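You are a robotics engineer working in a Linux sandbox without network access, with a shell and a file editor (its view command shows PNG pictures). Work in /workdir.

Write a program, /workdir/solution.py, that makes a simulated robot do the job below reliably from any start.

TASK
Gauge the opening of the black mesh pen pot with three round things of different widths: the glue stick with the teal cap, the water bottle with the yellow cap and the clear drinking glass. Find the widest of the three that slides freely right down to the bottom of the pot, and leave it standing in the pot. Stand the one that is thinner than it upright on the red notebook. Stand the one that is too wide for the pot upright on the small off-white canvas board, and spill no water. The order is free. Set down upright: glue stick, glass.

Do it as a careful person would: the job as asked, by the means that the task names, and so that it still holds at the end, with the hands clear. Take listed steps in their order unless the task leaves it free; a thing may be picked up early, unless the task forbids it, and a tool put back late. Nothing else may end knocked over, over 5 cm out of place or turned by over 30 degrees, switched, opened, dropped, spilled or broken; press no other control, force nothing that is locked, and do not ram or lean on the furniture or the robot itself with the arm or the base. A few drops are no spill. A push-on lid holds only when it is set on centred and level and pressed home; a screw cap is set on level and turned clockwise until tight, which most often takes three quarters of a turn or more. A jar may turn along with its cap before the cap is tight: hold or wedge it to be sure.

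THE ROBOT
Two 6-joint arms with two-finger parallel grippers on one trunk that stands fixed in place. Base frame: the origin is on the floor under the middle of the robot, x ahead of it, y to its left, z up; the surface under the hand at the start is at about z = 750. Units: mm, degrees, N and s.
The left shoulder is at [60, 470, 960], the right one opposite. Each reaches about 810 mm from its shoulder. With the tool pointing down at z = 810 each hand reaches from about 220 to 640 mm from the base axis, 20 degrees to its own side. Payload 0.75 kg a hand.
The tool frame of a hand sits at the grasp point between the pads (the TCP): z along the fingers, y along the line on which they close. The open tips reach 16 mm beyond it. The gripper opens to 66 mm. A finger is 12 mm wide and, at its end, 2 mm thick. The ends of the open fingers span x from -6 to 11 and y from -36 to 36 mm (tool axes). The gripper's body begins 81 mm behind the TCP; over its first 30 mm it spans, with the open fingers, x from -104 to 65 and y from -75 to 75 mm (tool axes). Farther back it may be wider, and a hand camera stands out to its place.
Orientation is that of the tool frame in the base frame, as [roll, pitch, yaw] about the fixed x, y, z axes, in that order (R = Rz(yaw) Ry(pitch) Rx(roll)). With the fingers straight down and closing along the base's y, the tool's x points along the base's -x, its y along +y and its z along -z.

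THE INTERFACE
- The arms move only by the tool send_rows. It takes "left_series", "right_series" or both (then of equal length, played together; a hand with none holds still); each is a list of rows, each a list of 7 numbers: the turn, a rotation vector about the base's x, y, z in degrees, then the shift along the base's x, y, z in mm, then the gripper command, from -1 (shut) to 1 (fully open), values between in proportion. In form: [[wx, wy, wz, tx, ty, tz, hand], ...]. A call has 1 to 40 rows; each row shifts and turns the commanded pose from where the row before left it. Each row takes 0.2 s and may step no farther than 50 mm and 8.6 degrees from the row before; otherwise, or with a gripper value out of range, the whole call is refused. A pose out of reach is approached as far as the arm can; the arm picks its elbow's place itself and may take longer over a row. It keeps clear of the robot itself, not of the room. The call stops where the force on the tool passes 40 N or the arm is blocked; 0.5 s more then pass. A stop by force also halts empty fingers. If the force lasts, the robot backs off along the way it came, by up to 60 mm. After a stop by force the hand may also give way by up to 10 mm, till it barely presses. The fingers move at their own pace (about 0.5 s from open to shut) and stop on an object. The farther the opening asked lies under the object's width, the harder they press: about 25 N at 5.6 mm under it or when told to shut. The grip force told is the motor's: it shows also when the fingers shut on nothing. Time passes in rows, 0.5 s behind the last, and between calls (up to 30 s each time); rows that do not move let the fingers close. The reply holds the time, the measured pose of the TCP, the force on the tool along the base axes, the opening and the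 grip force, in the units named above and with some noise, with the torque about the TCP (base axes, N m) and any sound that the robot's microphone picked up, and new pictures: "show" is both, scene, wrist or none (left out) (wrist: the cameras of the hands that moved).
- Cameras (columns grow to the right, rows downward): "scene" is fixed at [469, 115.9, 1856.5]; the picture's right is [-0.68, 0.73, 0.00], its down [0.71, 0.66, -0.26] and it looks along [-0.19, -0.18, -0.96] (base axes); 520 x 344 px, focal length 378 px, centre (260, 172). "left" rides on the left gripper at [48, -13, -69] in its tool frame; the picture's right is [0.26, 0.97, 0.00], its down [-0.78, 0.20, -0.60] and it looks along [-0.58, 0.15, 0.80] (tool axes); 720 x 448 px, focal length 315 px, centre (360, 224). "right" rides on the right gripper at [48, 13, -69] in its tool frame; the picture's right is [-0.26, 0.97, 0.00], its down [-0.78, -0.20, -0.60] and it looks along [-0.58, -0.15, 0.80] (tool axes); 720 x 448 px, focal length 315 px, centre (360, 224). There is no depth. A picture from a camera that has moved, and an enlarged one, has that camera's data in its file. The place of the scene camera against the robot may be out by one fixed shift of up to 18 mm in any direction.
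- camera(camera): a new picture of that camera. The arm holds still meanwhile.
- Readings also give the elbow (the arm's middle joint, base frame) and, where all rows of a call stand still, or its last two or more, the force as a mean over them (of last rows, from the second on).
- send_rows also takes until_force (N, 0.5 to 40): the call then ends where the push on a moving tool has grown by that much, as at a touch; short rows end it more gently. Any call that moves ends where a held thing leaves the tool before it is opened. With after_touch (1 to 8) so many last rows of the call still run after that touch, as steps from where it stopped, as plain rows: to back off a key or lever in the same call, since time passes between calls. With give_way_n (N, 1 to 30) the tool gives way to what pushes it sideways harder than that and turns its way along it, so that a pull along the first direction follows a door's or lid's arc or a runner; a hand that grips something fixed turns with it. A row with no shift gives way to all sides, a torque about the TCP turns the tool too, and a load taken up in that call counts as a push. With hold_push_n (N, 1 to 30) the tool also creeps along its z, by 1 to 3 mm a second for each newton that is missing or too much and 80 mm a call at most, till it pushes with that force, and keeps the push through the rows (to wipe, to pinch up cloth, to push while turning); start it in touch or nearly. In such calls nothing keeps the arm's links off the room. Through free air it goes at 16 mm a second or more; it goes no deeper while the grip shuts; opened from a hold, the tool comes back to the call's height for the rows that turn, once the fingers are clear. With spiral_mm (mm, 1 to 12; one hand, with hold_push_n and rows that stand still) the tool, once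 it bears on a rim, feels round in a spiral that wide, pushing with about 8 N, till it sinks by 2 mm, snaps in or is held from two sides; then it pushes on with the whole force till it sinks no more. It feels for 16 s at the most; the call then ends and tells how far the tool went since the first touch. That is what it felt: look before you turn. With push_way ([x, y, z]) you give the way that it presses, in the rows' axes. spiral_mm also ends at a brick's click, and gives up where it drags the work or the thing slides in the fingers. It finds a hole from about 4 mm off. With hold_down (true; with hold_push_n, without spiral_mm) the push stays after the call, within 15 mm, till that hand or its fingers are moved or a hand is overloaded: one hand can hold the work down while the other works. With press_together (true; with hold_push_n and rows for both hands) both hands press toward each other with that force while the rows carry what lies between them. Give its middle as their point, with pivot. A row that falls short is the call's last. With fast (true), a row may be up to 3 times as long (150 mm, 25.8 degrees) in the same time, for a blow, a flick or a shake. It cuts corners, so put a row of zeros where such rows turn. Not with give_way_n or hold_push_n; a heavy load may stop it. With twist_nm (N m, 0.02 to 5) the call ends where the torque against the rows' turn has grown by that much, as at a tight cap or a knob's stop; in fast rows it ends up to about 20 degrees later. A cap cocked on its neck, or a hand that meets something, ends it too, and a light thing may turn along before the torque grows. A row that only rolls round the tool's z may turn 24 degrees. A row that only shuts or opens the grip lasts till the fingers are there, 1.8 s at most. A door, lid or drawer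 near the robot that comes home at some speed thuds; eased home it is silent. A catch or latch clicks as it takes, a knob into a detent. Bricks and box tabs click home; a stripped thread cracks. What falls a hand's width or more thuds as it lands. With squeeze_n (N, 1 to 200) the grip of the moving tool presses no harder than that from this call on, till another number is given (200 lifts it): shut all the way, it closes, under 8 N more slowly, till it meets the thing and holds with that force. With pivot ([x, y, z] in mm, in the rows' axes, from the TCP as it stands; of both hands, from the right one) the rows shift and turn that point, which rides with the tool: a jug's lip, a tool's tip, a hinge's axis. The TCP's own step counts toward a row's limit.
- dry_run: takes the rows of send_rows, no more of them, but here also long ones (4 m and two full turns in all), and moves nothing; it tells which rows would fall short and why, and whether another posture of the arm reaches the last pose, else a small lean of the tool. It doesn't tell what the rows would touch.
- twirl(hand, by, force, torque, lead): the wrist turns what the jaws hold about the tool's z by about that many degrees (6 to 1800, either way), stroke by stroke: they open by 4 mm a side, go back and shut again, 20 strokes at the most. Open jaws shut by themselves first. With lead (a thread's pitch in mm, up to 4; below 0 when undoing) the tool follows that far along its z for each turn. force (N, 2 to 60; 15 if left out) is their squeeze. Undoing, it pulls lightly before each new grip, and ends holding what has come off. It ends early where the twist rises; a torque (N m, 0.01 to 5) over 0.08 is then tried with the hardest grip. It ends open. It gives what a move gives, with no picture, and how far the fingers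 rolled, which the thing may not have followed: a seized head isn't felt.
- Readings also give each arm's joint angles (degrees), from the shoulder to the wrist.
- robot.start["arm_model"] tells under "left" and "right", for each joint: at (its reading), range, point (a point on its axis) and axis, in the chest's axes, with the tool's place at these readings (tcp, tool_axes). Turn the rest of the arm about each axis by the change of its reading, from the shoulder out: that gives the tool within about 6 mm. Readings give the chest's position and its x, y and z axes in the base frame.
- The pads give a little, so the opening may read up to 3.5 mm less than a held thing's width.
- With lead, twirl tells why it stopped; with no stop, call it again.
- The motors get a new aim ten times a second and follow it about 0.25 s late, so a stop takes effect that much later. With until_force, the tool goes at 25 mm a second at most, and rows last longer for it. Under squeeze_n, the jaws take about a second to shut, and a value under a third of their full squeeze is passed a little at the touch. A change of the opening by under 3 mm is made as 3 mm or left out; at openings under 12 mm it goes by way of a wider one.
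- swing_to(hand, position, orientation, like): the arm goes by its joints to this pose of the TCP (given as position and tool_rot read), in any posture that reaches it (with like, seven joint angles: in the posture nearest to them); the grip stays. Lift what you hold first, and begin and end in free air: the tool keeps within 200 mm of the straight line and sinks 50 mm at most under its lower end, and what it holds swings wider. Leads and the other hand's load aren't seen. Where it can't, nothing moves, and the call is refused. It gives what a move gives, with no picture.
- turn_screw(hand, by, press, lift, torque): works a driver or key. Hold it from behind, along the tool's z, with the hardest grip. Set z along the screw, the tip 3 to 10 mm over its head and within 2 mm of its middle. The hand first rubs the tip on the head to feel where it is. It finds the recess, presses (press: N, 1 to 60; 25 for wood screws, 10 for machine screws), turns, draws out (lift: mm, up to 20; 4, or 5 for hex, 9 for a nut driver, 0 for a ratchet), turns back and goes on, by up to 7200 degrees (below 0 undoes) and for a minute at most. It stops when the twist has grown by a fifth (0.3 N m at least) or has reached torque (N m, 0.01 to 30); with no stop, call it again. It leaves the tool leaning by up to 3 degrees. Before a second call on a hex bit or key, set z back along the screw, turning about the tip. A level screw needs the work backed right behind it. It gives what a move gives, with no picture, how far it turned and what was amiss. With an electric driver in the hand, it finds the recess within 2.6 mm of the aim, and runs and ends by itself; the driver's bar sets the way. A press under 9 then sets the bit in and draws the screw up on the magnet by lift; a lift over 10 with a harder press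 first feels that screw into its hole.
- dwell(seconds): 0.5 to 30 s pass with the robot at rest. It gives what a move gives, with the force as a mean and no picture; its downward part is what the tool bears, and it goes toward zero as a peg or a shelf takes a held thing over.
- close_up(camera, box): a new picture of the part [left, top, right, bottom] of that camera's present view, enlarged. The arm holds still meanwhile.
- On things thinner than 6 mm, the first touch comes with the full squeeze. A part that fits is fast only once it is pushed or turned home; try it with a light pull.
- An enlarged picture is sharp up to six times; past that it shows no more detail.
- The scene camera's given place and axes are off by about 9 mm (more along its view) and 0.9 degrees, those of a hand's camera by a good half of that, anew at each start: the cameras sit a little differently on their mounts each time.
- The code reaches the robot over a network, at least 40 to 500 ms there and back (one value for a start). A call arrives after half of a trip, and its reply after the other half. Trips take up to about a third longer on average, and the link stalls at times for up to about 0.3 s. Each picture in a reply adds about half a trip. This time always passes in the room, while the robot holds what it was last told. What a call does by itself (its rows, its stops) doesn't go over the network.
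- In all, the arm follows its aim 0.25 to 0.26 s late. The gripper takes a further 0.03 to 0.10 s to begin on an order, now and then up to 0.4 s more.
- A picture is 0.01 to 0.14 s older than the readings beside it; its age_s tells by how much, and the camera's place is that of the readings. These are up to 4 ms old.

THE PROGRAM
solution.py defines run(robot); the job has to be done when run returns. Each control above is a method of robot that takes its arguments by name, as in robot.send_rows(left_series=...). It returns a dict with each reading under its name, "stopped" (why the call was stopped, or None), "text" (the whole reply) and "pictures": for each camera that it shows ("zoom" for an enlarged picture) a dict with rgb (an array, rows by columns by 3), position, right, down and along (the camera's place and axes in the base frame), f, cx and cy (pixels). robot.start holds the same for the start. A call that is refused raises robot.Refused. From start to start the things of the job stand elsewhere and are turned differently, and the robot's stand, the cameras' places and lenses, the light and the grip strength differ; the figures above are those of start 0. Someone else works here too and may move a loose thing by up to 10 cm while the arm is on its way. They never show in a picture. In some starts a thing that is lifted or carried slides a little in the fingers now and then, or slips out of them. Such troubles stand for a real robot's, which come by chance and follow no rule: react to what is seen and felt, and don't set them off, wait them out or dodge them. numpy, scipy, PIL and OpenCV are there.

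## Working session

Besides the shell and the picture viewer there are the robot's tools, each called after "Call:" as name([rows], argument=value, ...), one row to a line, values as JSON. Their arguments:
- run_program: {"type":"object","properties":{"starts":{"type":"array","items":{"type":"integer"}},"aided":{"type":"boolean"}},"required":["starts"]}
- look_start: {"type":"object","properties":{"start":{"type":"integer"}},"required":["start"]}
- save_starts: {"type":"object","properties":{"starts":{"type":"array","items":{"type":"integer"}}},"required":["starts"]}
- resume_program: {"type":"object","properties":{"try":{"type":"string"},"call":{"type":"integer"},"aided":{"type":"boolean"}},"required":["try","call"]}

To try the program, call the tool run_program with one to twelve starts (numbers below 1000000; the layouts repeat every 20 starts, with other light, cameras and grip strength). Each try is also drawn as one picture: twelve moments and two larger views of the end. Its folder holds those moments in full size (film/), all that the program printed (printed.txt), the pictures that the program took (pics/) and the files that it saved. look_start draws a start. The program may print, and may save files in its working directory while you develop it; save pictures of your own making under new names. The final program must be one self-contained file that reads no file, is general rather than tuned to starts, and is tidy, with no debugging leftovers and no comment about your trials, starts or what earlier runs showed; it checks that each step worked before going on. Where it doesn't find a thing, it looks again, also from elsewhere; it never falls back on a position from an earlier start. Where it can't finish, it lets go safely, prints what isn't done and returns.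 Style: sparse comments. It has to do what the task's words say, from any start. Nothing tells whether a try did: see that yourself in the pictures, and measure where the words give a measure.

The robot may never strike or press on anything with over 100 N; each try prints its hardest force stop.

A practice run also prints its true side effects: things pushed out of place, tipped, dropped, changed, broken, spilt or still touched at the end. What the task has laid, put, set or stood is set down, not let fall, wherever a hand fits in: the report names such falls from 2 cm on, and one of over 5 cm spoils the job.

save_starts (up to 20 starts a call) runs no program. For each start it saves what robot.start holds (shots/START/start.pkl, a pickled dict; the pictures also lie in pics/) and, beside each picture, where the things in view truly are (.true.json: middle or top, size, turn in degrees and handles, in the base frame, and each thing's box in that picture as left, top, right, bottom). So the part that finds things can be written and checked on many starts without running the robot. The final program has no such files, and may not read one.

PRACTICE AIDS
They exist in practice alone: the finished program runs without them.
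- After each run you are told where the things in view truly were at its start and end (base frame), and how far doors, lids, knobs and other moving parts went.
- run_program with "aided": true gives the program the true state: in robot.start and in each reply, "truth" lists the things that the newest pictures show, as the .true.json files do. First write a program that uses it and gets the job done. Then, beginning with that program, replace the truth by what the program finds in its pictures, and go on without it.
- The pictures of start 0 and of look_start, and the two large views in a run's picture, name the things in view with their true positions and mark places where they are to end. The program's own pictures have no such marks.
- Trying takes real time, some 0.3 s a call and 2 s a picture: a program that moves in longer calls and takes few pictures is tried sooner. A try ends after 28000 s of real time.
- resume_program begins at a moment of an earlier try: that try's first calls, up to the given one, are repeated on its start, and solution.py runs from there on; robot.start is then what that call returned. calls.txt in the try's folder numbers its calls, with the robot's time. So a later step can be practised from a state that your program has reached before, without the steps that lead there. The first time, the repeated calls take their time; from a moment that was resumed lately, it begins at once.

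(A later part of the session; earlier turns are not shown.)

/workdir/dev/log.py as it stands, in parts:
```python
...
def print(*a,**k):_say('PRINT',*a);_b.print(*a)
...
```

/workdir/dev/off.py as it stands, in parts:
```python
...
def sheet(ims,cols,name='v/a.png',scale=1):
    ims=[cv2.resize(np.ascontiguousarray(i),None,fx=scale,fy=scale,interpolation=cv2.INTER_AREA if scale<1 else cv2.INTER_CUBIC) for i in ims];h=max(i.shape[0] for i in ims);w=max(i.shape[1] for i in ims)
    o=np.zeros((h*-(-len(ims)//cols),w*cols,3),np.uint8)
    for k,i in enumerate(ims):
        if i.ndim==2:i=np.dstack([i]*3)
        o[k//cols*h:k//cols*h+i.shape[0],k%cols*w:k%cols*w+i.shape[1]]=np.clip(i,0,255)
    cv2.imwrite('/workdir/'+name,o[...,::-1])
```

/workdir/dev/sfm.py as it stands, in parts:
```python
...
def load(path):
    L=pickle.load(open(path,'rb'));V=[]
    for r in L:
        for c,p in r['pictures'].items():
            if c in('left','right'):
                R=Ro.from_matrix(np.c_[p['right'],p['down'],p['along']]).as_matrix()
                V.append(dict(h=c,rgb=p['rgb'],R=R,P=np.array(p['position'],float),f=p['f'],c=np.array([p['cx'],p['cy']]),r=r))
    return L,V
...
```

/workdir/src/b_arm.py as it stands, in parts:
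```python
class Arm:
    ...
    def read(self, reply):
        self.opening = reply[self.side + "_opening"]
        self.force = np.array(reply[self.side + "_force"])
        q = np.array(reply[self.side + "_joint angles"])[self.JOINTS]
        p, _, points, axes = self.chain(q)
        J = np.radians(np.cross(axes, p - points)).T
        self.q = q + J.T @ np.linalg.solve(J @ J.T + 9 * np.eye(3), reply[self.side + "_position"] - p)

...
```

```bash
cd /workdir && cat src/f_job.py; cat dev/log.py; cat dev/sum.sh; cat dev/off.py
```

```text
Grasp = namedtuple("Grasp", "offset R back bend cost")
Plan = namedtuple("Plan", "score arm grasp turn")


class Stick(Capped):
    opening, held, lift = 60, (19, 28), 26

    def grasps(self, ahead):
        for turn, tilt in product(range(-90, 91, 22), (0, 20, 40, 55)):
            yield Grasp(78 * UP, tool(ahead + turn, tilt), 70 * UP, 1, abs(turn) / 20 + tilt / 10)


class Bottle(Capped):
    opening, held, lift = JAWS, (25, 36), 22

    def grasps(self, ahead):
        for turn, tilt in product((0, -20, 20), (90, 97, 104)):
            yield Grasp(206 * UP, tool(ahead + turn, tilt), at(-75 * heading(ahead + turn), 10), -1,
                        abs(turn) / 4 + (tilt - 90) / 4)


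class Glass(Vessel):
    opening, held, lift = 36, (1.5, 8), 18

    def grasps(self, ahead):
        for turn, side, tilt in product(range(-90, 91, 15), (90, -90), (0, 15)):
            R = tool(ahead + turn, tilt) @ rot([3.5 * np.sign(side), 0, 0])
            wall = at((self.radius - 3) * heading(ahead + turn + side), self.height - 12)
            yield Grasp(wall - 3 * R[:, 0], R, 65 * UP, 1, abs(turn) / 20 + tilt / 2)


class Job(Cell):
    def __init__(self, robot):
        self.stick = Stick("glue stick", 12.5, 95, "teal", 12.3, 34)
        self.bottle = Bottle("water bottle", 32, 216, "yellow", 16, 19)
        self.glass = Glass("glass", 40, 92, True)
        self.pot = Vessel("pen pot", 40, 98, False)
        self.notebook = Flat("notebook", (155, 210), 13, "red")
        self.board = Flat("canvas board", (150, 100), 3, "white")
        super().__init__(robot, [self.stick, self.bottle, self.glass, self.pot, self.notebook, self.board])
        self.targets = {self.stick: self.notebook, self.glass: self.board, self.bottle: self.pot}

    def park(self, arm):
        if arm.bend < 0:
            self.flip(arm)
        self.travel(arm, (at((300, 400 * arm.sign), 1090), tool(0)), 30)

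    def assess(self):
        for arm in self.arms:
            if self.map:
                self.park(arm)
            if arm.grip < 1:
                self.jaws(arm, JAWS)
        views = self.survey()
        for thing in self.things:
            thing.foot = thing.find(views)

    def seat(self, target):
        return target.foot + 4 * UP if target is self.pot else target.top

    def done(self, thing):
        target = self.targets[thing]
        if thing.foot is None or target.foot is None:
            return False
        gap = thing.foot - self.seat(target)
        return abs(gap[2]) < 7 and norm(gap[:2]) < (12 if target is self.pot else target.radius - thing.radius * 0.75)

    def room(self, arm, thing, poses, bend):
        joints = [arm.solve(*pose, bend) for pose in poses]
        if any(q is None for q in joints):
            return -np.inf
        return min(35, *(self.clearance(arm, q, [thing], thing.opening) for q in joints))

    def plan(self, thing, seat, arms):
        """The best arm and grasp to take a thing to a seat, and the turn on the way."""
        plans = []
        for arm in arms:
            ahead = bearing(thing.foot - arm.shoulder)
            sweep = bearing(seat - arm.shoulder) - ahead
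            for grasp in thing.grasps(ahead):
                p = thing.foot + grasp.offset
                room = self.room(arm, thing, [(p + share * grasp.back, grasp.R) for share in (0, 0.5, 1)], grasp.bend)
                for extra in (0, 25, -25) if room > 6 else ():
                    turn = rot(UP * (sweep + extra))
                    p, rise = seat + turn @ grasp.offset, UP * (115 if thing is self.bottle else 25)
                    poses = [(p + shift, turn @ grasp.R) for shift in (0, rise, turn @ grasp.back)]
                    least = min(room, self.room(arm, thing, poses, grasp.bend))
                    if least > 6:
                        far = max(norm(x - arm.shoulder) for x in (thing.foot, seat))
                        plans.append(Plan(least - grasp.cost - abs(extra) / 8 - far / 50, arm, grasp, turn))
                    if least == room:
                        break
        return max(plans, key=lambda plan: plan.score, default=None)

    def confirm(self, arm, thing):
        foot = thing.refind(self.look(arm), thing.foot)
        if foot is None or norm(foot - thing.foot) > 15:
            raise Trouble(f"the {thing.name} is not where it was")
        return at(foot, thing.foot[2])

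    def pick(self, thing, arm, grasp):
        if arm.bend != grasp.bend:
            self.flip(arm)
        self.jaws(arm, thing.opening)
        self.travel(arm, (thing.foot + grasp.offset + grasp.back, grasp.R), 4)
        for share in (0.55, 0):
            thing.foot = self.confirm(arm, thing)
            goal = thing.foot + grasp.offset + share * grasp.back, grasp.R
            self.glide(arm, goal, 10)
        self.settle(arm, goal)
        self.look(arm)
        self.jaws(arm, 0)
        p, R = arm.pose()
        arm.load = thing, R.T @ (thing.foot - p), R.T @ UP
        self.check_hold(arm)

    def check_hold(self, arm):
        thing = arm.load[0]
        self.look(arm)
        if not thing.held[0] < arm.opening < thing.held[1]:
            raise Trouble(f"the {thing.name} is not in the fingers")

    def holding(self, arm, foot, R):
        return foot - R @ arm.load[1], R

    def carry(self, arm, goal):
        for pose in self.route(arm, goal, True, 20):
            start = arm.pose()
            for share in np.linspace(0, 1, int(span(start, pose) / 90) + 2)[1:]:
                self.glide(arm, between(start, pose, share), 10)
                self.check_hold(arm)
        self.settle(arm, goal, 3)

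    def lower(self, arm, goal):
        """Go down until the load bears on something; returns the height left above the goal."""
        pressed = 0
        for _ in range(30):
            before = arm.pose()[0][2]
            step = np.clip((before - goal[0][2]) / 3, 4, 14)
            self.glide(arm, (at(goal[0], before - step), goal[1]), 6)
            sunk = before - arm.pose()[0][2]
            pressed = pressed + step - sunk if sunk < 0.45 * step else 0
            if pressed > 7 or before - sunk < goal[0][2] - 14:
                break
        return arm.pose()[0][2] - goal[0][2]

    def release(self, arm, back):
        thing, foot, _ = arm.load
        p, R = arm.pose()
        self.jaws(arm, thing.opening)
        thing.foot, arm.load = p + R @ foot, None
        self.glide(arm, (p + back, R), 10)

    def deliver(self, thing, target, plan):
        arm, R = plan.arm, plan.turn @ plan.grasp.R
        watcher = self.other(arm)
        self.park(watcher)
        self.pick(thing, arm, plan.grasp)
        p, start = arm.pose()
        self.glide(arm, (p + thing.lift * UP, start), 6)
        self.settle(arm, (p + thing.lift * UP, start), 3)
        self.check_hold(arm)
        seat = self.seat(target)
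        if target is self.pot:
            self.glide(arm, (p + 120 * UP, start), 10)
            self.check_hold(arm)
            goal = self.holding(arm, target.top + 18 * UP, R)
            self.carry(arm, goal)
            self.settle(arm, goal)
            spots = sorted(self.vantages(watcher, target.top + 50 * UP, (30, 40, 50), 270, [thing, target]), key=lambda x: x[0])
            views = []
            for _, pose in (spots[0], spots[-1]):
                self.travel(watcher, pose, 30)
                views.append(self.look(watcher))
        else:
            self.carry(arm, self.holding(arm, at(seat, DESK + thing.lift), R))
        left = self.lower(arm, self.holding(arm, seat, R))
        self.look(watcher if target is self.pot else arm)
        if left > 15:
            raise Trouble("stuck")
        self.release(arm, plan.turn @ plan.grasp.back)
        self.look(watcher if target is self.pot else arm)

    def work(self):
        self.assess()
        for thing, target in self.targets.items():
            self.deliver(thing, target, self.plan(thing, self.seat(target), self.arms))
        self.assess()
        print([self.done(thing) for thing in self.targets])


def run(robot):
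    Job(robot).work()



import pickle as _pickle, time as _time, builtins as _b, traceback as _tb
_out=open('out.txt','w');_S={'t':0,'T':{},'n':0,'d':0,'pics':0}
_NAMES={'glue stick':'stick','water bottle':'bottle','pen pot':'pot','brush water glass':'glass','notebook':'book','small canvas board':'board'}
def _say(*a):_b.print('%4.0f c%-3d'%(_S['t'],_S['n'])+' '*_S['d'],*a,file=_out,flush=True)
def print(*a,**k):_say('PRINT',*a);_b.print(*a)
def _truth(r):
    for x in r.get('truth',[]):
        n=_NAMES.get(x['name'])
        if n:
            v=np.array([*x['centre'][:2],x['foot_top_z'][0],x['tilt']],float);o=_S['T'].get(n)
            if o is None or abs(v-o).max()>1.5:
                _S['T'][n]=v
                if o is not None:_say('   ~',n,v.astype(int),'' if _S.get('held')==n else 'MOVED %d'%norm((v-o)[:3]))
class _Spy:
    def __init__(s,r):s.r=r;s.start=r.start;s.Refused=r.Refused;s.log=[('start',{},r.start)];_truth(r.start)
    def __getattr__(s,n):
        f=getattr(s.r,n)
        def g(**k):
            r=f(**k);s.log.append((n,k,r));_S['n']+=1;_S['t']=r.get('time',_S['t']);_truth(r)
            if r.get('stopped'):_say('STOPPED',r['stopped'])
            return r
        return g
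def _f(x):
    if isinstance(x,Thing):return x.name
    if isinstance(x,Arm):return x.side
    if isinstance(x,View):return 'view%s'%getattr(x,'agree','')
    if type(x).__name__=='Plan':return 'plan(%.0f %s cost %.1f)'%(x.score,x.arm.side,x.grasp.cost)
    if type(x).__name__=='Grasp':return 'grasp'
    if isinstance(x,(tuple,list)):return '('+' '.join(_f(y) for y in x if getattr(y,'shape',0)!=(3,3))+')' if len(x)<6 else '[%d]'%len(x)
    if isinstance(x,(float,np.floating)):return '%.1f'%x
    return str(x).replace('\n','')
def _trace(cls,name):
    f=getattr(cls,name,None)
    if f is None:return
    def g(s,*a,**k):
        n0=_S['n'];_S['d']+=1
        try:r=f(s,*a,**k)
        except Trouble as e:_S['d']-=1;_say(name,'TROUBLE',e);raise
        _S['d']-=1;x=''
        for arm in s.arms:
            if arm.load:_S['held']=[v for k,v in _NAMES.items() if k.split()[-1]==arm.load[0].name.split()[-1]][0]
        if name=='release':_S['held']=None
        if name in('settle','travel'):
            p,R=a[0].pose();x='err %s %.1f calls %d'%(p-a[1][0],norm(rotvec(R@a[1][1].T)),_S['n']-n0)
            if name=='travel' or len(a)>2 and a[2]>3:return r
        if name=='assess':x=' '.join('%s %s'%(t.name[-5:],t.foot) for t in s.things)+'\n   TRUE '+' '.join('%s %s'%(k,v.astype(int)) for k,v in _S['T'].items())
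        if name=='check_hold':
            p,R=a[0].pose();x='o %.1f foot %s'%(a[0].opening,p+R@a[0].load[1])
        _say(name,*[_f(y) for y in a if not(name=='settle')],'->',_f(r) if r is not None else '',x)
        _S.setdefault('ev',[]).append((name,_S['n'],_f(a)))
        return r
    setattr(cls,name,g)
for _n in('settle travel assess plan confirm pick check_hold carry lower release deliver flip align recover put_down watch stand_up relay gauge').split():_trace(Job,_n)
_oi=Job.__init__
def _ni(s,r):_oi(s,r);_S['job']=s
Job.__init__=_ni
_run=run
def run(robot):
    np.set_printoptions(precision=1,suppress=True,linewidth=170)
    s=_Spy(robot)
    try:_run(s)
    except Exception:_say(_tb.format_exc());_b.print('CRASH')
    finally:
        _pickle.dump(s.log,open('log.pkl','wb'));j=_S['job']
        if j.map:_pickle.dump(dict(v=[(v.P,v.R) for v in j.map.views],ev=_S.get('ev'),**{a.side:a.error for a in j.arms}),open('map.pkl','wb'))
#!/bin/bash
# short digest of runs: dev/sum.sh 012
for d in /workdir/runs/$1_start*; do echo "== ${d##*/}"; grep -E "MOVED ([4-9]|[0-9][0-9])|TROUBLE|STOPPED|PRINT|Error|${2:-lower}" $d/out.txt | grep -vE "(pick|deliver|carry|settle|travel) TROUBLE" | cut -c1-170 | tr -s ' '; done
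import sys,glob,pickle,time,os
import numpy as np
SRC=''.join(open(f).read() for f in sorted(glob.glob('/workdir/src/*.py')))
exec(compile(SRC,'SRC','exec'),globals())
np.set_printoptions(precision=1,suppress=True,linewidth=170)
class Fake:
    def __init__(s,st):s.start=st
class Run:
        s.L=pickle.load(open(path+'/log.pkl','rb'));s.job=j=Job(Fake(s.L[0][2]));d=s.d=pickle.load(open(path+'/map.pkl','rb'))
        j.map=DeskMap.__new__(DeskMap)
        for a in j.arms:a.error=d[a.side]
        s.pics=[i for i,(n,k,r) in enumerate(s.L) if i and r['pictures']]
    def goto(s,i):
        for n,k,r in s.L[i::-1]:
            if 'left_position' in r:
                for a in s.job.arms:a.read(r)
                break
    def truth(s,i):
        T={}
        for n,k,r in s.L[:i+1]:
            for t in r.get('truth',[]):T[t['name']]=t
        return T
    def view(s,i,reg=True):
        s.goto(i);n,k,r=s.L[i];side=k.get('camera') or [x for x in r['pictures'] if x in SIDES][0]
        a=s.job.arms[side=='right'];v=View(r['pictures'].get(side) or r['pictures']['zoom'],a)
        if i in s.pics[:16]:v.P,v.R=s.d['v'][s.pics.index(i)]
        return v
    def survey(s):
        V=[s.view(i) for i in s.pics[:16]]
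        for t in s.job.things:t.foot=t.find(V)
        return V
def draw(im,v,X,col=(255,0,255)):
    for u in v.project(X):
        if abs(u).max()<5000:cv2.circle(im,tuple(int(round(x*4)) for x in u),3,col,-1,cv2.LINE_AA,2)
    return im
def sheet(ims,cols,name='v/a.png',scale=1):
    ims=[cv2.resize(np.ascontiguousarray(i),None,fx=scale,fy=scale,interpolation=cv2.INTER_AREA if scale<1 else cv2.INTER_CUBIC) for i in ims];h=max(i.shape[0] for i in ims);w=max(i.shape[1] for i in ims)
    o=np.zeros((h*-(-len(ims)//cols),w*cols,3),np.uint8)
    for k,i in enumerate(ims):
        if i.ndim==2:i=np.dstack([i]*3)
        o[k//cols*h:k//cols*h+i.shape[0],k%cols*w:k%cols*w+i.shape[1]]=np.clip(i,0,255)
    cv2.imwrite('/workdir/'+name,o[...,::-1])
```

View /workdir/start0/pics/000_scene.png

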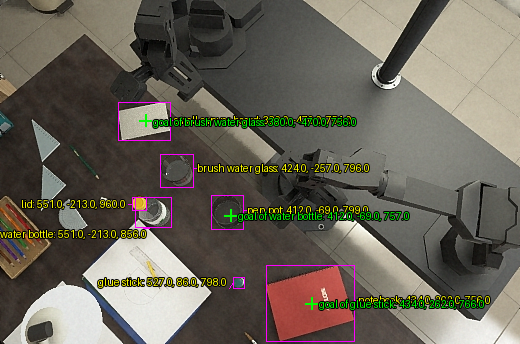

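```bash
cd /workdir && ls runs runs/013_start7 runs/010* | head -100; cat tab.py; python3 tab.py; cat dev/t9.py
```

```text
runs:
002_start0
003_start6
004_start6
005_start0
006_start0
007_start0
008_start1
008_start10
008_start14
008_start17
008_start2
008_start3
008_start6
008_start7
008_start8
008_start9
009_start1
010_start1
011_start1
012_start0
012_start1
012_start2
012_start3
012_start4
012_start5
013_start10
013_start11
013_start6
013_start7
013_start8
013_start9

runs/010_start1:
calls.txt
film
film.png
log.pkl
out.txt
pics
printed.txt
solution.py

runs/013_start7:
calls.txt
film
film.png
log.pkl
map.pkl
out.txt
pics
printed.txt
solution.py
import json,pickle,numpy as np
N=['brush water glass','water bottle','pen pot','glue stick','notebook','small canvas board']
for s in range(20):
    T={}
    for c in ['scene','left','right']:
        for t in json.load(open(f'shots/{s}/pics/000_{c}.true.json'))['things']:
            T.setdefault(t['name'],t).setdefault('seen',[]).append(c[0])
    d=pickle.load(open(f'shots/{s}/start.pkl','rb'))
    print(s,'L',np.round(d['left_position']).astype(int),'R',np.round(d['right_position']).astype(int),'cam',np.round(d['pictures']['scene']['position']).astype(int),d['pictures']['scene']['f'],d['pictures']['left']['f'], d['pictures']['scene']['rgb'].shape)
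    print('    ',' | '.join(f"{n.split()[-1]} {int(T[n]['centre'][0])},{int(T[n]['centre'][1])}"+(f" y{int(T[n]['yaw'])}" if n in N[4:] else '') if n in T else n+' -' for n in N), set(tuple(T[n]['size']) for n in N[:3] if n in T), T['pen pot']['foot_top_z'])
    if s==4: print([ (n,{k:v for k,v in t.items() if k not in('box','seen')}) for n,t in T.items() if n not in N])
0 L [ 282   69 1067] R [ 314 -277 1143] cam [ 469  116 1856] 378.4 315.1 (344, 520, 3)
     glass 424,-257 | bottle 551,-213 | pot 412,-69 | stick 527,86 | notebook 434,262 y57 | board 380,-470 y-35 {(64.0, 64.0, 213.0), (80.0, 78.0, 92.0), (80.0, 80.0, 98.0)} [750.0, 848.0]
1 L [ 336  114 1033] R [ 366 -203 1034] cam [ 580  645 1575] 339.2 315.1 (344, 520, 3)
     glass 511,-241 | bottle 388,-14 | pot 512,24 | stick 402,141 | notebook 462,358 y-114 | board 463,-389 y-100 {(64.0, 64.0, 213.0), (80.0, 78.0, 92.0), (80.0, 80.0, 98.0)} [750.0, 848.0]
2 L [ 312  168 1073] R [ 278  -81 1094] cam [ -72   32 1790] 465.6 315.1 (344, 520, 3)
     glass 443,-162 | bottle 458,-67 | pot 417,100 | stick 447,200 | notebook 321,336 y-175 | board 367,-397 y71 {(64.0, 64.0, 213.0), (80.0, 78.0, 92.0), (80.0, 80.0, 98.0)} [750.0, 848.0]
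3 L [ 331  126 1034] R [ 330 -128 1058] cam [-165 -560 1963] 472.6 315.1 (344, 520, 3)
     glass 448,-194 | bottle 409,-63 | pot 456,72 | stick 409,149 | notebook 428,374 y-52 | board 366,-379 y41 {(64.0, 64.0, 213.0), (80.0, 78.0, 92.0), (80.0, 80.0, 98.0)} [750.0, 848.0]
4 L [ 371  193 1034] R [ 324 -143 1034] cam [ 624  -44 1800] 429.1 315.1 (344, 520, 3)
     glass 417,-158 | bottle 353,-39 | pot 484,11 | stick 426,145 | notebook 415,431 y-108 | board 355,-354 y9 {(64.0, 64.0, 213.0), (80.0, 78.0, 92.0), (80.0, 80.0, 98.0)} [750.0, 848.0]
[('lid', {'name': 'lid', 'centre': [353.0, -39.0, 960.0], 'size': [32.0, 32.0, 13.0], 'yaw': 76.0, 'tilt': 0, 'foot_top_z': [953.0, 966.0]}), ('art brush', {'name': 'art brush', 'centre': [565.0, 400.0, 755.0], 'size': [225.0, 9.0, 10.0], 'yaw': -91.0, 'tilt': 0, 'foot_top_z': [750.0, 760.0]}), ('white eraser', {'name': 'white eraser', 'centre': [580.0, -255.0, 756.0], 'size': [42.0, 20.0, 12.0], 'yaw': -65.0, 'tilt': 0, 'foot_top_z': [750.0, 762.0]}), ('short yellow pencil', {'name': 'short yellow pencil', 'centre': [626.0, -1.0, 768.0], 'size': [86.0, 8.0, 7.0], 'yaw': 71.0, 'tilt': 0, 'foot_top_z': [765.0, 772.0]}), ('lamp shade', {'name': 'lamp shade', 'centre': [684.0, 42.0, 1272.0], 'moves': 'turns', 'axis': [-0.85, 0.52, 0.0], 'pivot': [684.0, 42.0, 1302.0], 'now': -0.0, 'shut_open': [-50.0, 50.0]}), ('clear ruler', {'name': 'clear ruler', 'centre': [615.0, -21.0, 764.0], 'size': [157.0, 28.0, 2.0], 'yaw': 92.0, 'tilt': 0, 'foot_top_z': [763.0, 765.0]}), ('drawing of the hut', {'name': 'drawing of the hut', 'centre': [655.0, 0.0, 763.0], 'corners': [[760.0, -149.0, 763.0], [760.0, 148.0, 763.0], [550.0, 148.0, 763.0], [550.0, -149.0, 763.0]], 'top_z': 763.0, 'own_corners': [[760.0, -149.0, 763.0], [760.0, 148.0, 763.0], [550.0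, 148.0, 763.0], [550.0, -149.0, 763.0]], 'lies_open': 1.0}), ('green writing pad', {'name': 'green writing pad', 'centre': [660.0, -2.0, 761.0], 'size': [290.0, 208.0, 3.0], 'yaw': 93.0, 'tilt': 0, 'foot_top_z': [760.0, 763.0]})]
5 L [ 330  128 1034] R [ 312 -167 1056] cam [ 447  122 1818] 374.9 315.1 (344, 520, 3)
     glass 393,-133 | bottle 506,-165 | pot 484,-3 | stick 480,115 | notebook 411,309 y33 | board 475,-334 y-6 {(64.0, 64.0, 213.0), (80.0, 78.0, 92.0), (80.0, 80.0, 98.0)} [750.0, 848.0]
6 L [ 328  260 1119] R [ 285  -53 1057] cam [-289  549 1437] 472.6 315.1 (344, 520, 3)
     glass 253,-44 | bottle 354,-47 | pot 415,109 | stick 314,208 | notebook 318,358 y-82 | board 391,-251 y-120 {(64.0, 64.0, 213.0), (80.0, 78.0, 92.0), (80.0, 80.0, 98.0)} [750.0, 848.0]
7 L [ 347  696 1062] R [ 313 -166 1100] cam [ 489   84 1963] 435.9 315.1 (344, 520, 3)
     glass 445,-217 | bottle 494,-101 | pot 415,-2 | stick 533,98 | notebook 379,387 y100 | board 386,-408 y-157 {(64.0, 64.0, 213.0), (80.0, 78.0, 92.0), (80.0, 80.0, 98.0)} [750.0, 848.0]
8 L [ 311  170 1090] R [ 341  -96 1033] cam [ 675 -166 2173] 472.6 315.1 (344, 520, 3)
     glass 292,-124 | bottle 309,-26 | pot 415,185 | stick 370,64 | notebook 348,368 y-110 | board 373,-422 y52 {(64.0, 64.0, 213.0), (80.0, 78.0, 92.0), (80.0, 80.0, 98.0)} [750.0, 848.0]
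9 L [ 330  128 1034] R [ 318 -154 1034] cam [  66 -236 1805] 435.5 315.1 (344, 520, 3)
     glass 316,-211 | bottle 379,4 | pot 411,120 | stick 499,117 | notebook 374,341 y-160 | board 346,-417 y103 {(64.0, 64.0, 213.0), (80.0, 78.0, 92.0), (80.0, 80.0, 98.0)} [750.0, 848.0]
10 L [ 344   86 1033] R [ 339 -245 1035] cam [  483 -1807  2165] 472.6 315.1 (344, 520, 3)
     glass 294,-228 | bottle 409,-251 | pot 342,-30 | stick 442,101 | notebook 364,286 y-133 | board 321,-422 y158 {(64.0, 64.0, 213.0), (80.0, 78.0, 92.0), (80.0, 80.0, 98.0)} [750.0, 848.0]
11 L [ 306  178 1063] R [ 341  -93 1033] cam [  364 -1171  1426] 472.6 315.1 (344, 520, 3)
     glass 367,-258 | bottle 368,20 | pot 409,176 | stick 536,173 | notebook 438,439 y-90 | board 401,-390 y-167 {(64.0, 64.0, 213.0), (80.0, 78.0, 92.0), (80.0, 80.0, 98.0)} [750.0, 848.0]
12 L [ 278   83 1064] R [ 366 -202 1034] cam [ -23  -67 1817] 472.6 315.1 (344, 520, 3)
     glass 328,-229 | bottle 475,-235 | pot 423,-5 | stick 337,85 | notebook 407,369 y20 | board 396,-378 y-131 {(64.0, 64.0, 213.0), (80.0, 78.0, 92.0), (80.0, 80.0, 98.0)} [750.0, 848.0]
13 L [ 316  161 1034] R [ 315 -162 1071] cam [ 508   40 1871] 447.9 315.1 (344, 520, 3)
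     glass 326,-80 | bottle 427,-131 | pot 475,61 | stick 377,129 | notebook 365,348 y67 | board 431,-445 y-161 {(64.0, 64.0, 213.0), (80.0, 78.0, 92.0), (80.0, 80.0, 98.0)} [750.0, 848.0]
14 L [ 345   83 1033] R [ 320 -152 1035] cam [ 540  287 2138] 457.7 315.1 (344, 520, 3)
     glass 428,-102 | bottle 515,-156 | pot 471,27 | stick 350,85 | notebook 484,283 y-92 | board 467,-439 y126 {(64.0, 64.0, 213.0), (80.0, 78.0, 92.0), (80.0, 80.0, 98.0)} [750.0, 848.0]
15 L [ 319  156 1056] R [ 341  -94 1033] cam [ 355 -759 1439] 374.0 315.1 (344, 520, 3)
     glass 377,-164 | bottle 425,-25 | pot 371,106 | stick 529,125 | notebook 441,451 y122 | board 459,-337 y61 {(64.0, 64.0, 213.0), (80.0, 78.0, 92.0), (80.0, 80.0, 98.0)} [750.0, 848.0]
16 L [ 336  111 1033] R [ 315 -161 1062] cam [ 647 -119 1793] 471.9 315.1 (344, 520, 3)
     glass 425,-279 | bottle 422,-90 | pot 413,55 | stick 568,78 | notebook 402,271 y-30 | board 396,-430 y-32 {(64.0, 64.0, 213.0), (80.0, 78.0, 92.0), (80.0, 80.0, 98.0)} [750.0, 848.0]
17 L [ 332  126 1033] R [ 263 -122 1103] cam [ 396   59 1845] 469.7 315.1 (344, 520, 3)
     glass 317,-70 | bottle 454,-52 | pot 467,112 | stick 333,31 | notebook 356,333 y19 | board 410,-349 y-172 {(64.0, 64.0, 213.0), (80.0, 78.0, 92.0), (80.0, 80.0, 98.0)} [750.0, 848.0]
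18 L [ 305  180 1069] R [ 273  -99 1084] cam [ 421  -63 2232] 472.6 315.1 (344, 520, 3)
     glass 417,-149 | bottle 340,-35 | pot 329,76 | stick 372,171 | notebook 361,439 y12 | board 396,-344 y153 {(64.0, 64.0, 213.0), (80.0, 78.0, 92.0), (80.0, 80.0, 98.0)} [750.0, 848.0]
19 L [ 324  143 1034] R [ 297 -194 1116] cam [ 424   58 1778] 421.5 315.1 (344, 520, 3)
     glass 462,-246 | bottle 391,-114 | pot 420,33 | stick 353,119 | notebook 370,269 y71 | board 309,-319 y-102 {(64.0, 64.0, 213.0), (80.0, 78.0, 92.0), (80.0, 80.0, 98.0)} [750.0, 848.0]
exec(open('/workdir/dev/off.py').read())
for path in sorted(glob.glob('runs/013_*')+glob.glob('runs/012_*[025]')):
    r=Run(path);j=r.job;r.survey();o=path[5:]
    for name,n,args in r.d['ev']:
        t=[t for t in j.things if t.name in args]
        if name=='confirm':
            t=t[0];v=r.view(n);f=t.refind(v,t.foot,lattice(14,-3,3));o+=' %s%s%.2f'%(t.name[:3],t.debug[0].astype(int),t.debug[1]);f0=f if f is not None else t.foot;cur=t
            t.refind(v,t.foot+[25,15,0],lattice(14,-3,3));o+='(%.2f)'%t.debug[1];load=None
        if name=='check_hold':
            v=r.view(n);p,R=v.arm.pose()
            if load is None:load=R.T@(f0-p);o+='\n     hold'
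            cur.refind(v,p+R@load,lattice(5,-26,4));o+=' %s%.2f'%(cur.debug[0].astype(int),cur.debug[1])
        if name=='release':o+='\n   '
    print(o.replace('  ',' ').replace('[ ','['))
```

```bash
cd /workdir && ls runs/010_start1/pics | tail -20; tail -30 runs/010_start1/out.txt | cut -c1-200; cat runs/010_start1/printed.txt | tail; python3 - <<'E'
exec(open('/workdir/dev/off.py').read())
L=pickle.load(open('runs/010_start1/log.pkl','rb'))
P=[(i,k,r) for i,(n,k,r) in enumerate(L) if i and r['pictures']]
print([(i,k.get('camera')) for i,k,r in P[16:]])
sheet([list(r['pictures'].values())[0]['rgb'] for i,k,r in P[-4:]],2)
E
```

```text
150_left.json
150_left.png
163_right.json
163_right.png
166_right.json
166_right.png
167_left.json
167_left.png
169_right.json
169_right.png
171_right.json
171_right.png
172_left.json
172_left.png
185_right.json
185_right.png
189_left.json
189_left.png
190_zoom.json
190_zoom.png
refind None
[0, 20, -20, 40, -40, -60]
obs t197 agree 89 [296.4 118.3 967.7] o 60.5 F [-6.8 10.4 -1. ] true [388.0, -14.0, 856.0] 0 [750.0, 963.0]
refind [382.2 -13.4 749.4]
at t210 agree 0 [382.4 -16.  953.7] o 65.9 F [ 2.4  3.8 -6.5] true [388.0, -14.0, 856.0] 0 [750.0, 963.0]
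[383.4 -15.7 955. ]
shut t213 agree 0 [382.4 -16.1 954.2] o 28.6 F [ 3.9  5.9 -5.5] true [386.0, -13.0, 857.0] 1 [750.0, 964.0]
obs t0 agree 83 [297.1 116.1 968.6] o 60.5 F [-2.2  4.3  0.5] true [386.0, -13.0, 857.0] 1 [750.0, 964.0]
up t216 agree 0 [382.8 -15.2 963.7] o 28.6 F [  6.6  11.  -17.2] true [386.0, -14.0, 866.0] 1 [759.0, 974.0]
up t218 agree 0 [382.4 -15.6 974.7] o 28.6 F [  8.4  10.4 -16.7] true [387.0, -13.0, 878.0] 1 [770.0, 985.0]
obs t0 agree 77 [297.1 116.1 968.6] o 60.5 F [-1.7  2.4  1.6] true [386.0, -13.0, 878.0] 1 [770.0, 985.0]
over t239 agree 0 [ 506.4   22.2 1070.6] o 28.3 F [-0.6 -0.4 -3.3] true [511.0, 25.0, 972.0] 1 [865.0, 1080.0]
[ 505.7   21.7 1070.2] pot true [[512.0, 24.0, 799.0]]
[-60, -40, -20, 0]
obs t249 agree 39 [549.9 170.2 978.7] o 60.5 F [-27.8  11.1  -5.6] true [510.0, 25.0, 971.0] 1 [864.0, 1078.0]
pot [505.8  20.8 750. ]
Traceback (most recent call last):
  File "solution.py", line 826, in run
    try:_run(s)
        ~~~~^^^
  File "solution.py", line 804, in run
    c.travel(L,x[1],15);v=tr('obs',L,t);u=v.project(pot.top+45*UP);print('pot',pot.find([v],around(pot.foot,20)))
    ~~~~~~~~^^^^^^^^^^^
  File "solution.py", line 690, in travel
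    for pose in self.route(arm, goal):
                ~~~~~~~~~~^^^^^^^^^^^
  File "solution.py", line 673, in route
    raise Trouble("there is no free way")
<run_path>.Trouble: there is no free way

[(28, 'left'), (38, 'left'), (40, 'left'), (42, 'left'), (44, 'left'), (46, 'left'), (60, 'left'), (62, 'left'), (64, 'left'), (66, 'left'), (68, 'left'), (70, 'left'), (77, 'right'), (88, 'right'), (90, 'right'), (92, 'right'), (95, 'right'), (97, 'right'), (107, 'right'), (109, 'right'), (111, 'right'), (113, 'right'), (115, 'right'), (117, 'right'), (124, 'right'), (126, 'left'), (138, 'right'), (140, 'right'), (141, 'left'), (143, 'right'), (145, 'right'), (146, 'left'), (157, 'right'), (160, 'left'), (161, 'left')]
```

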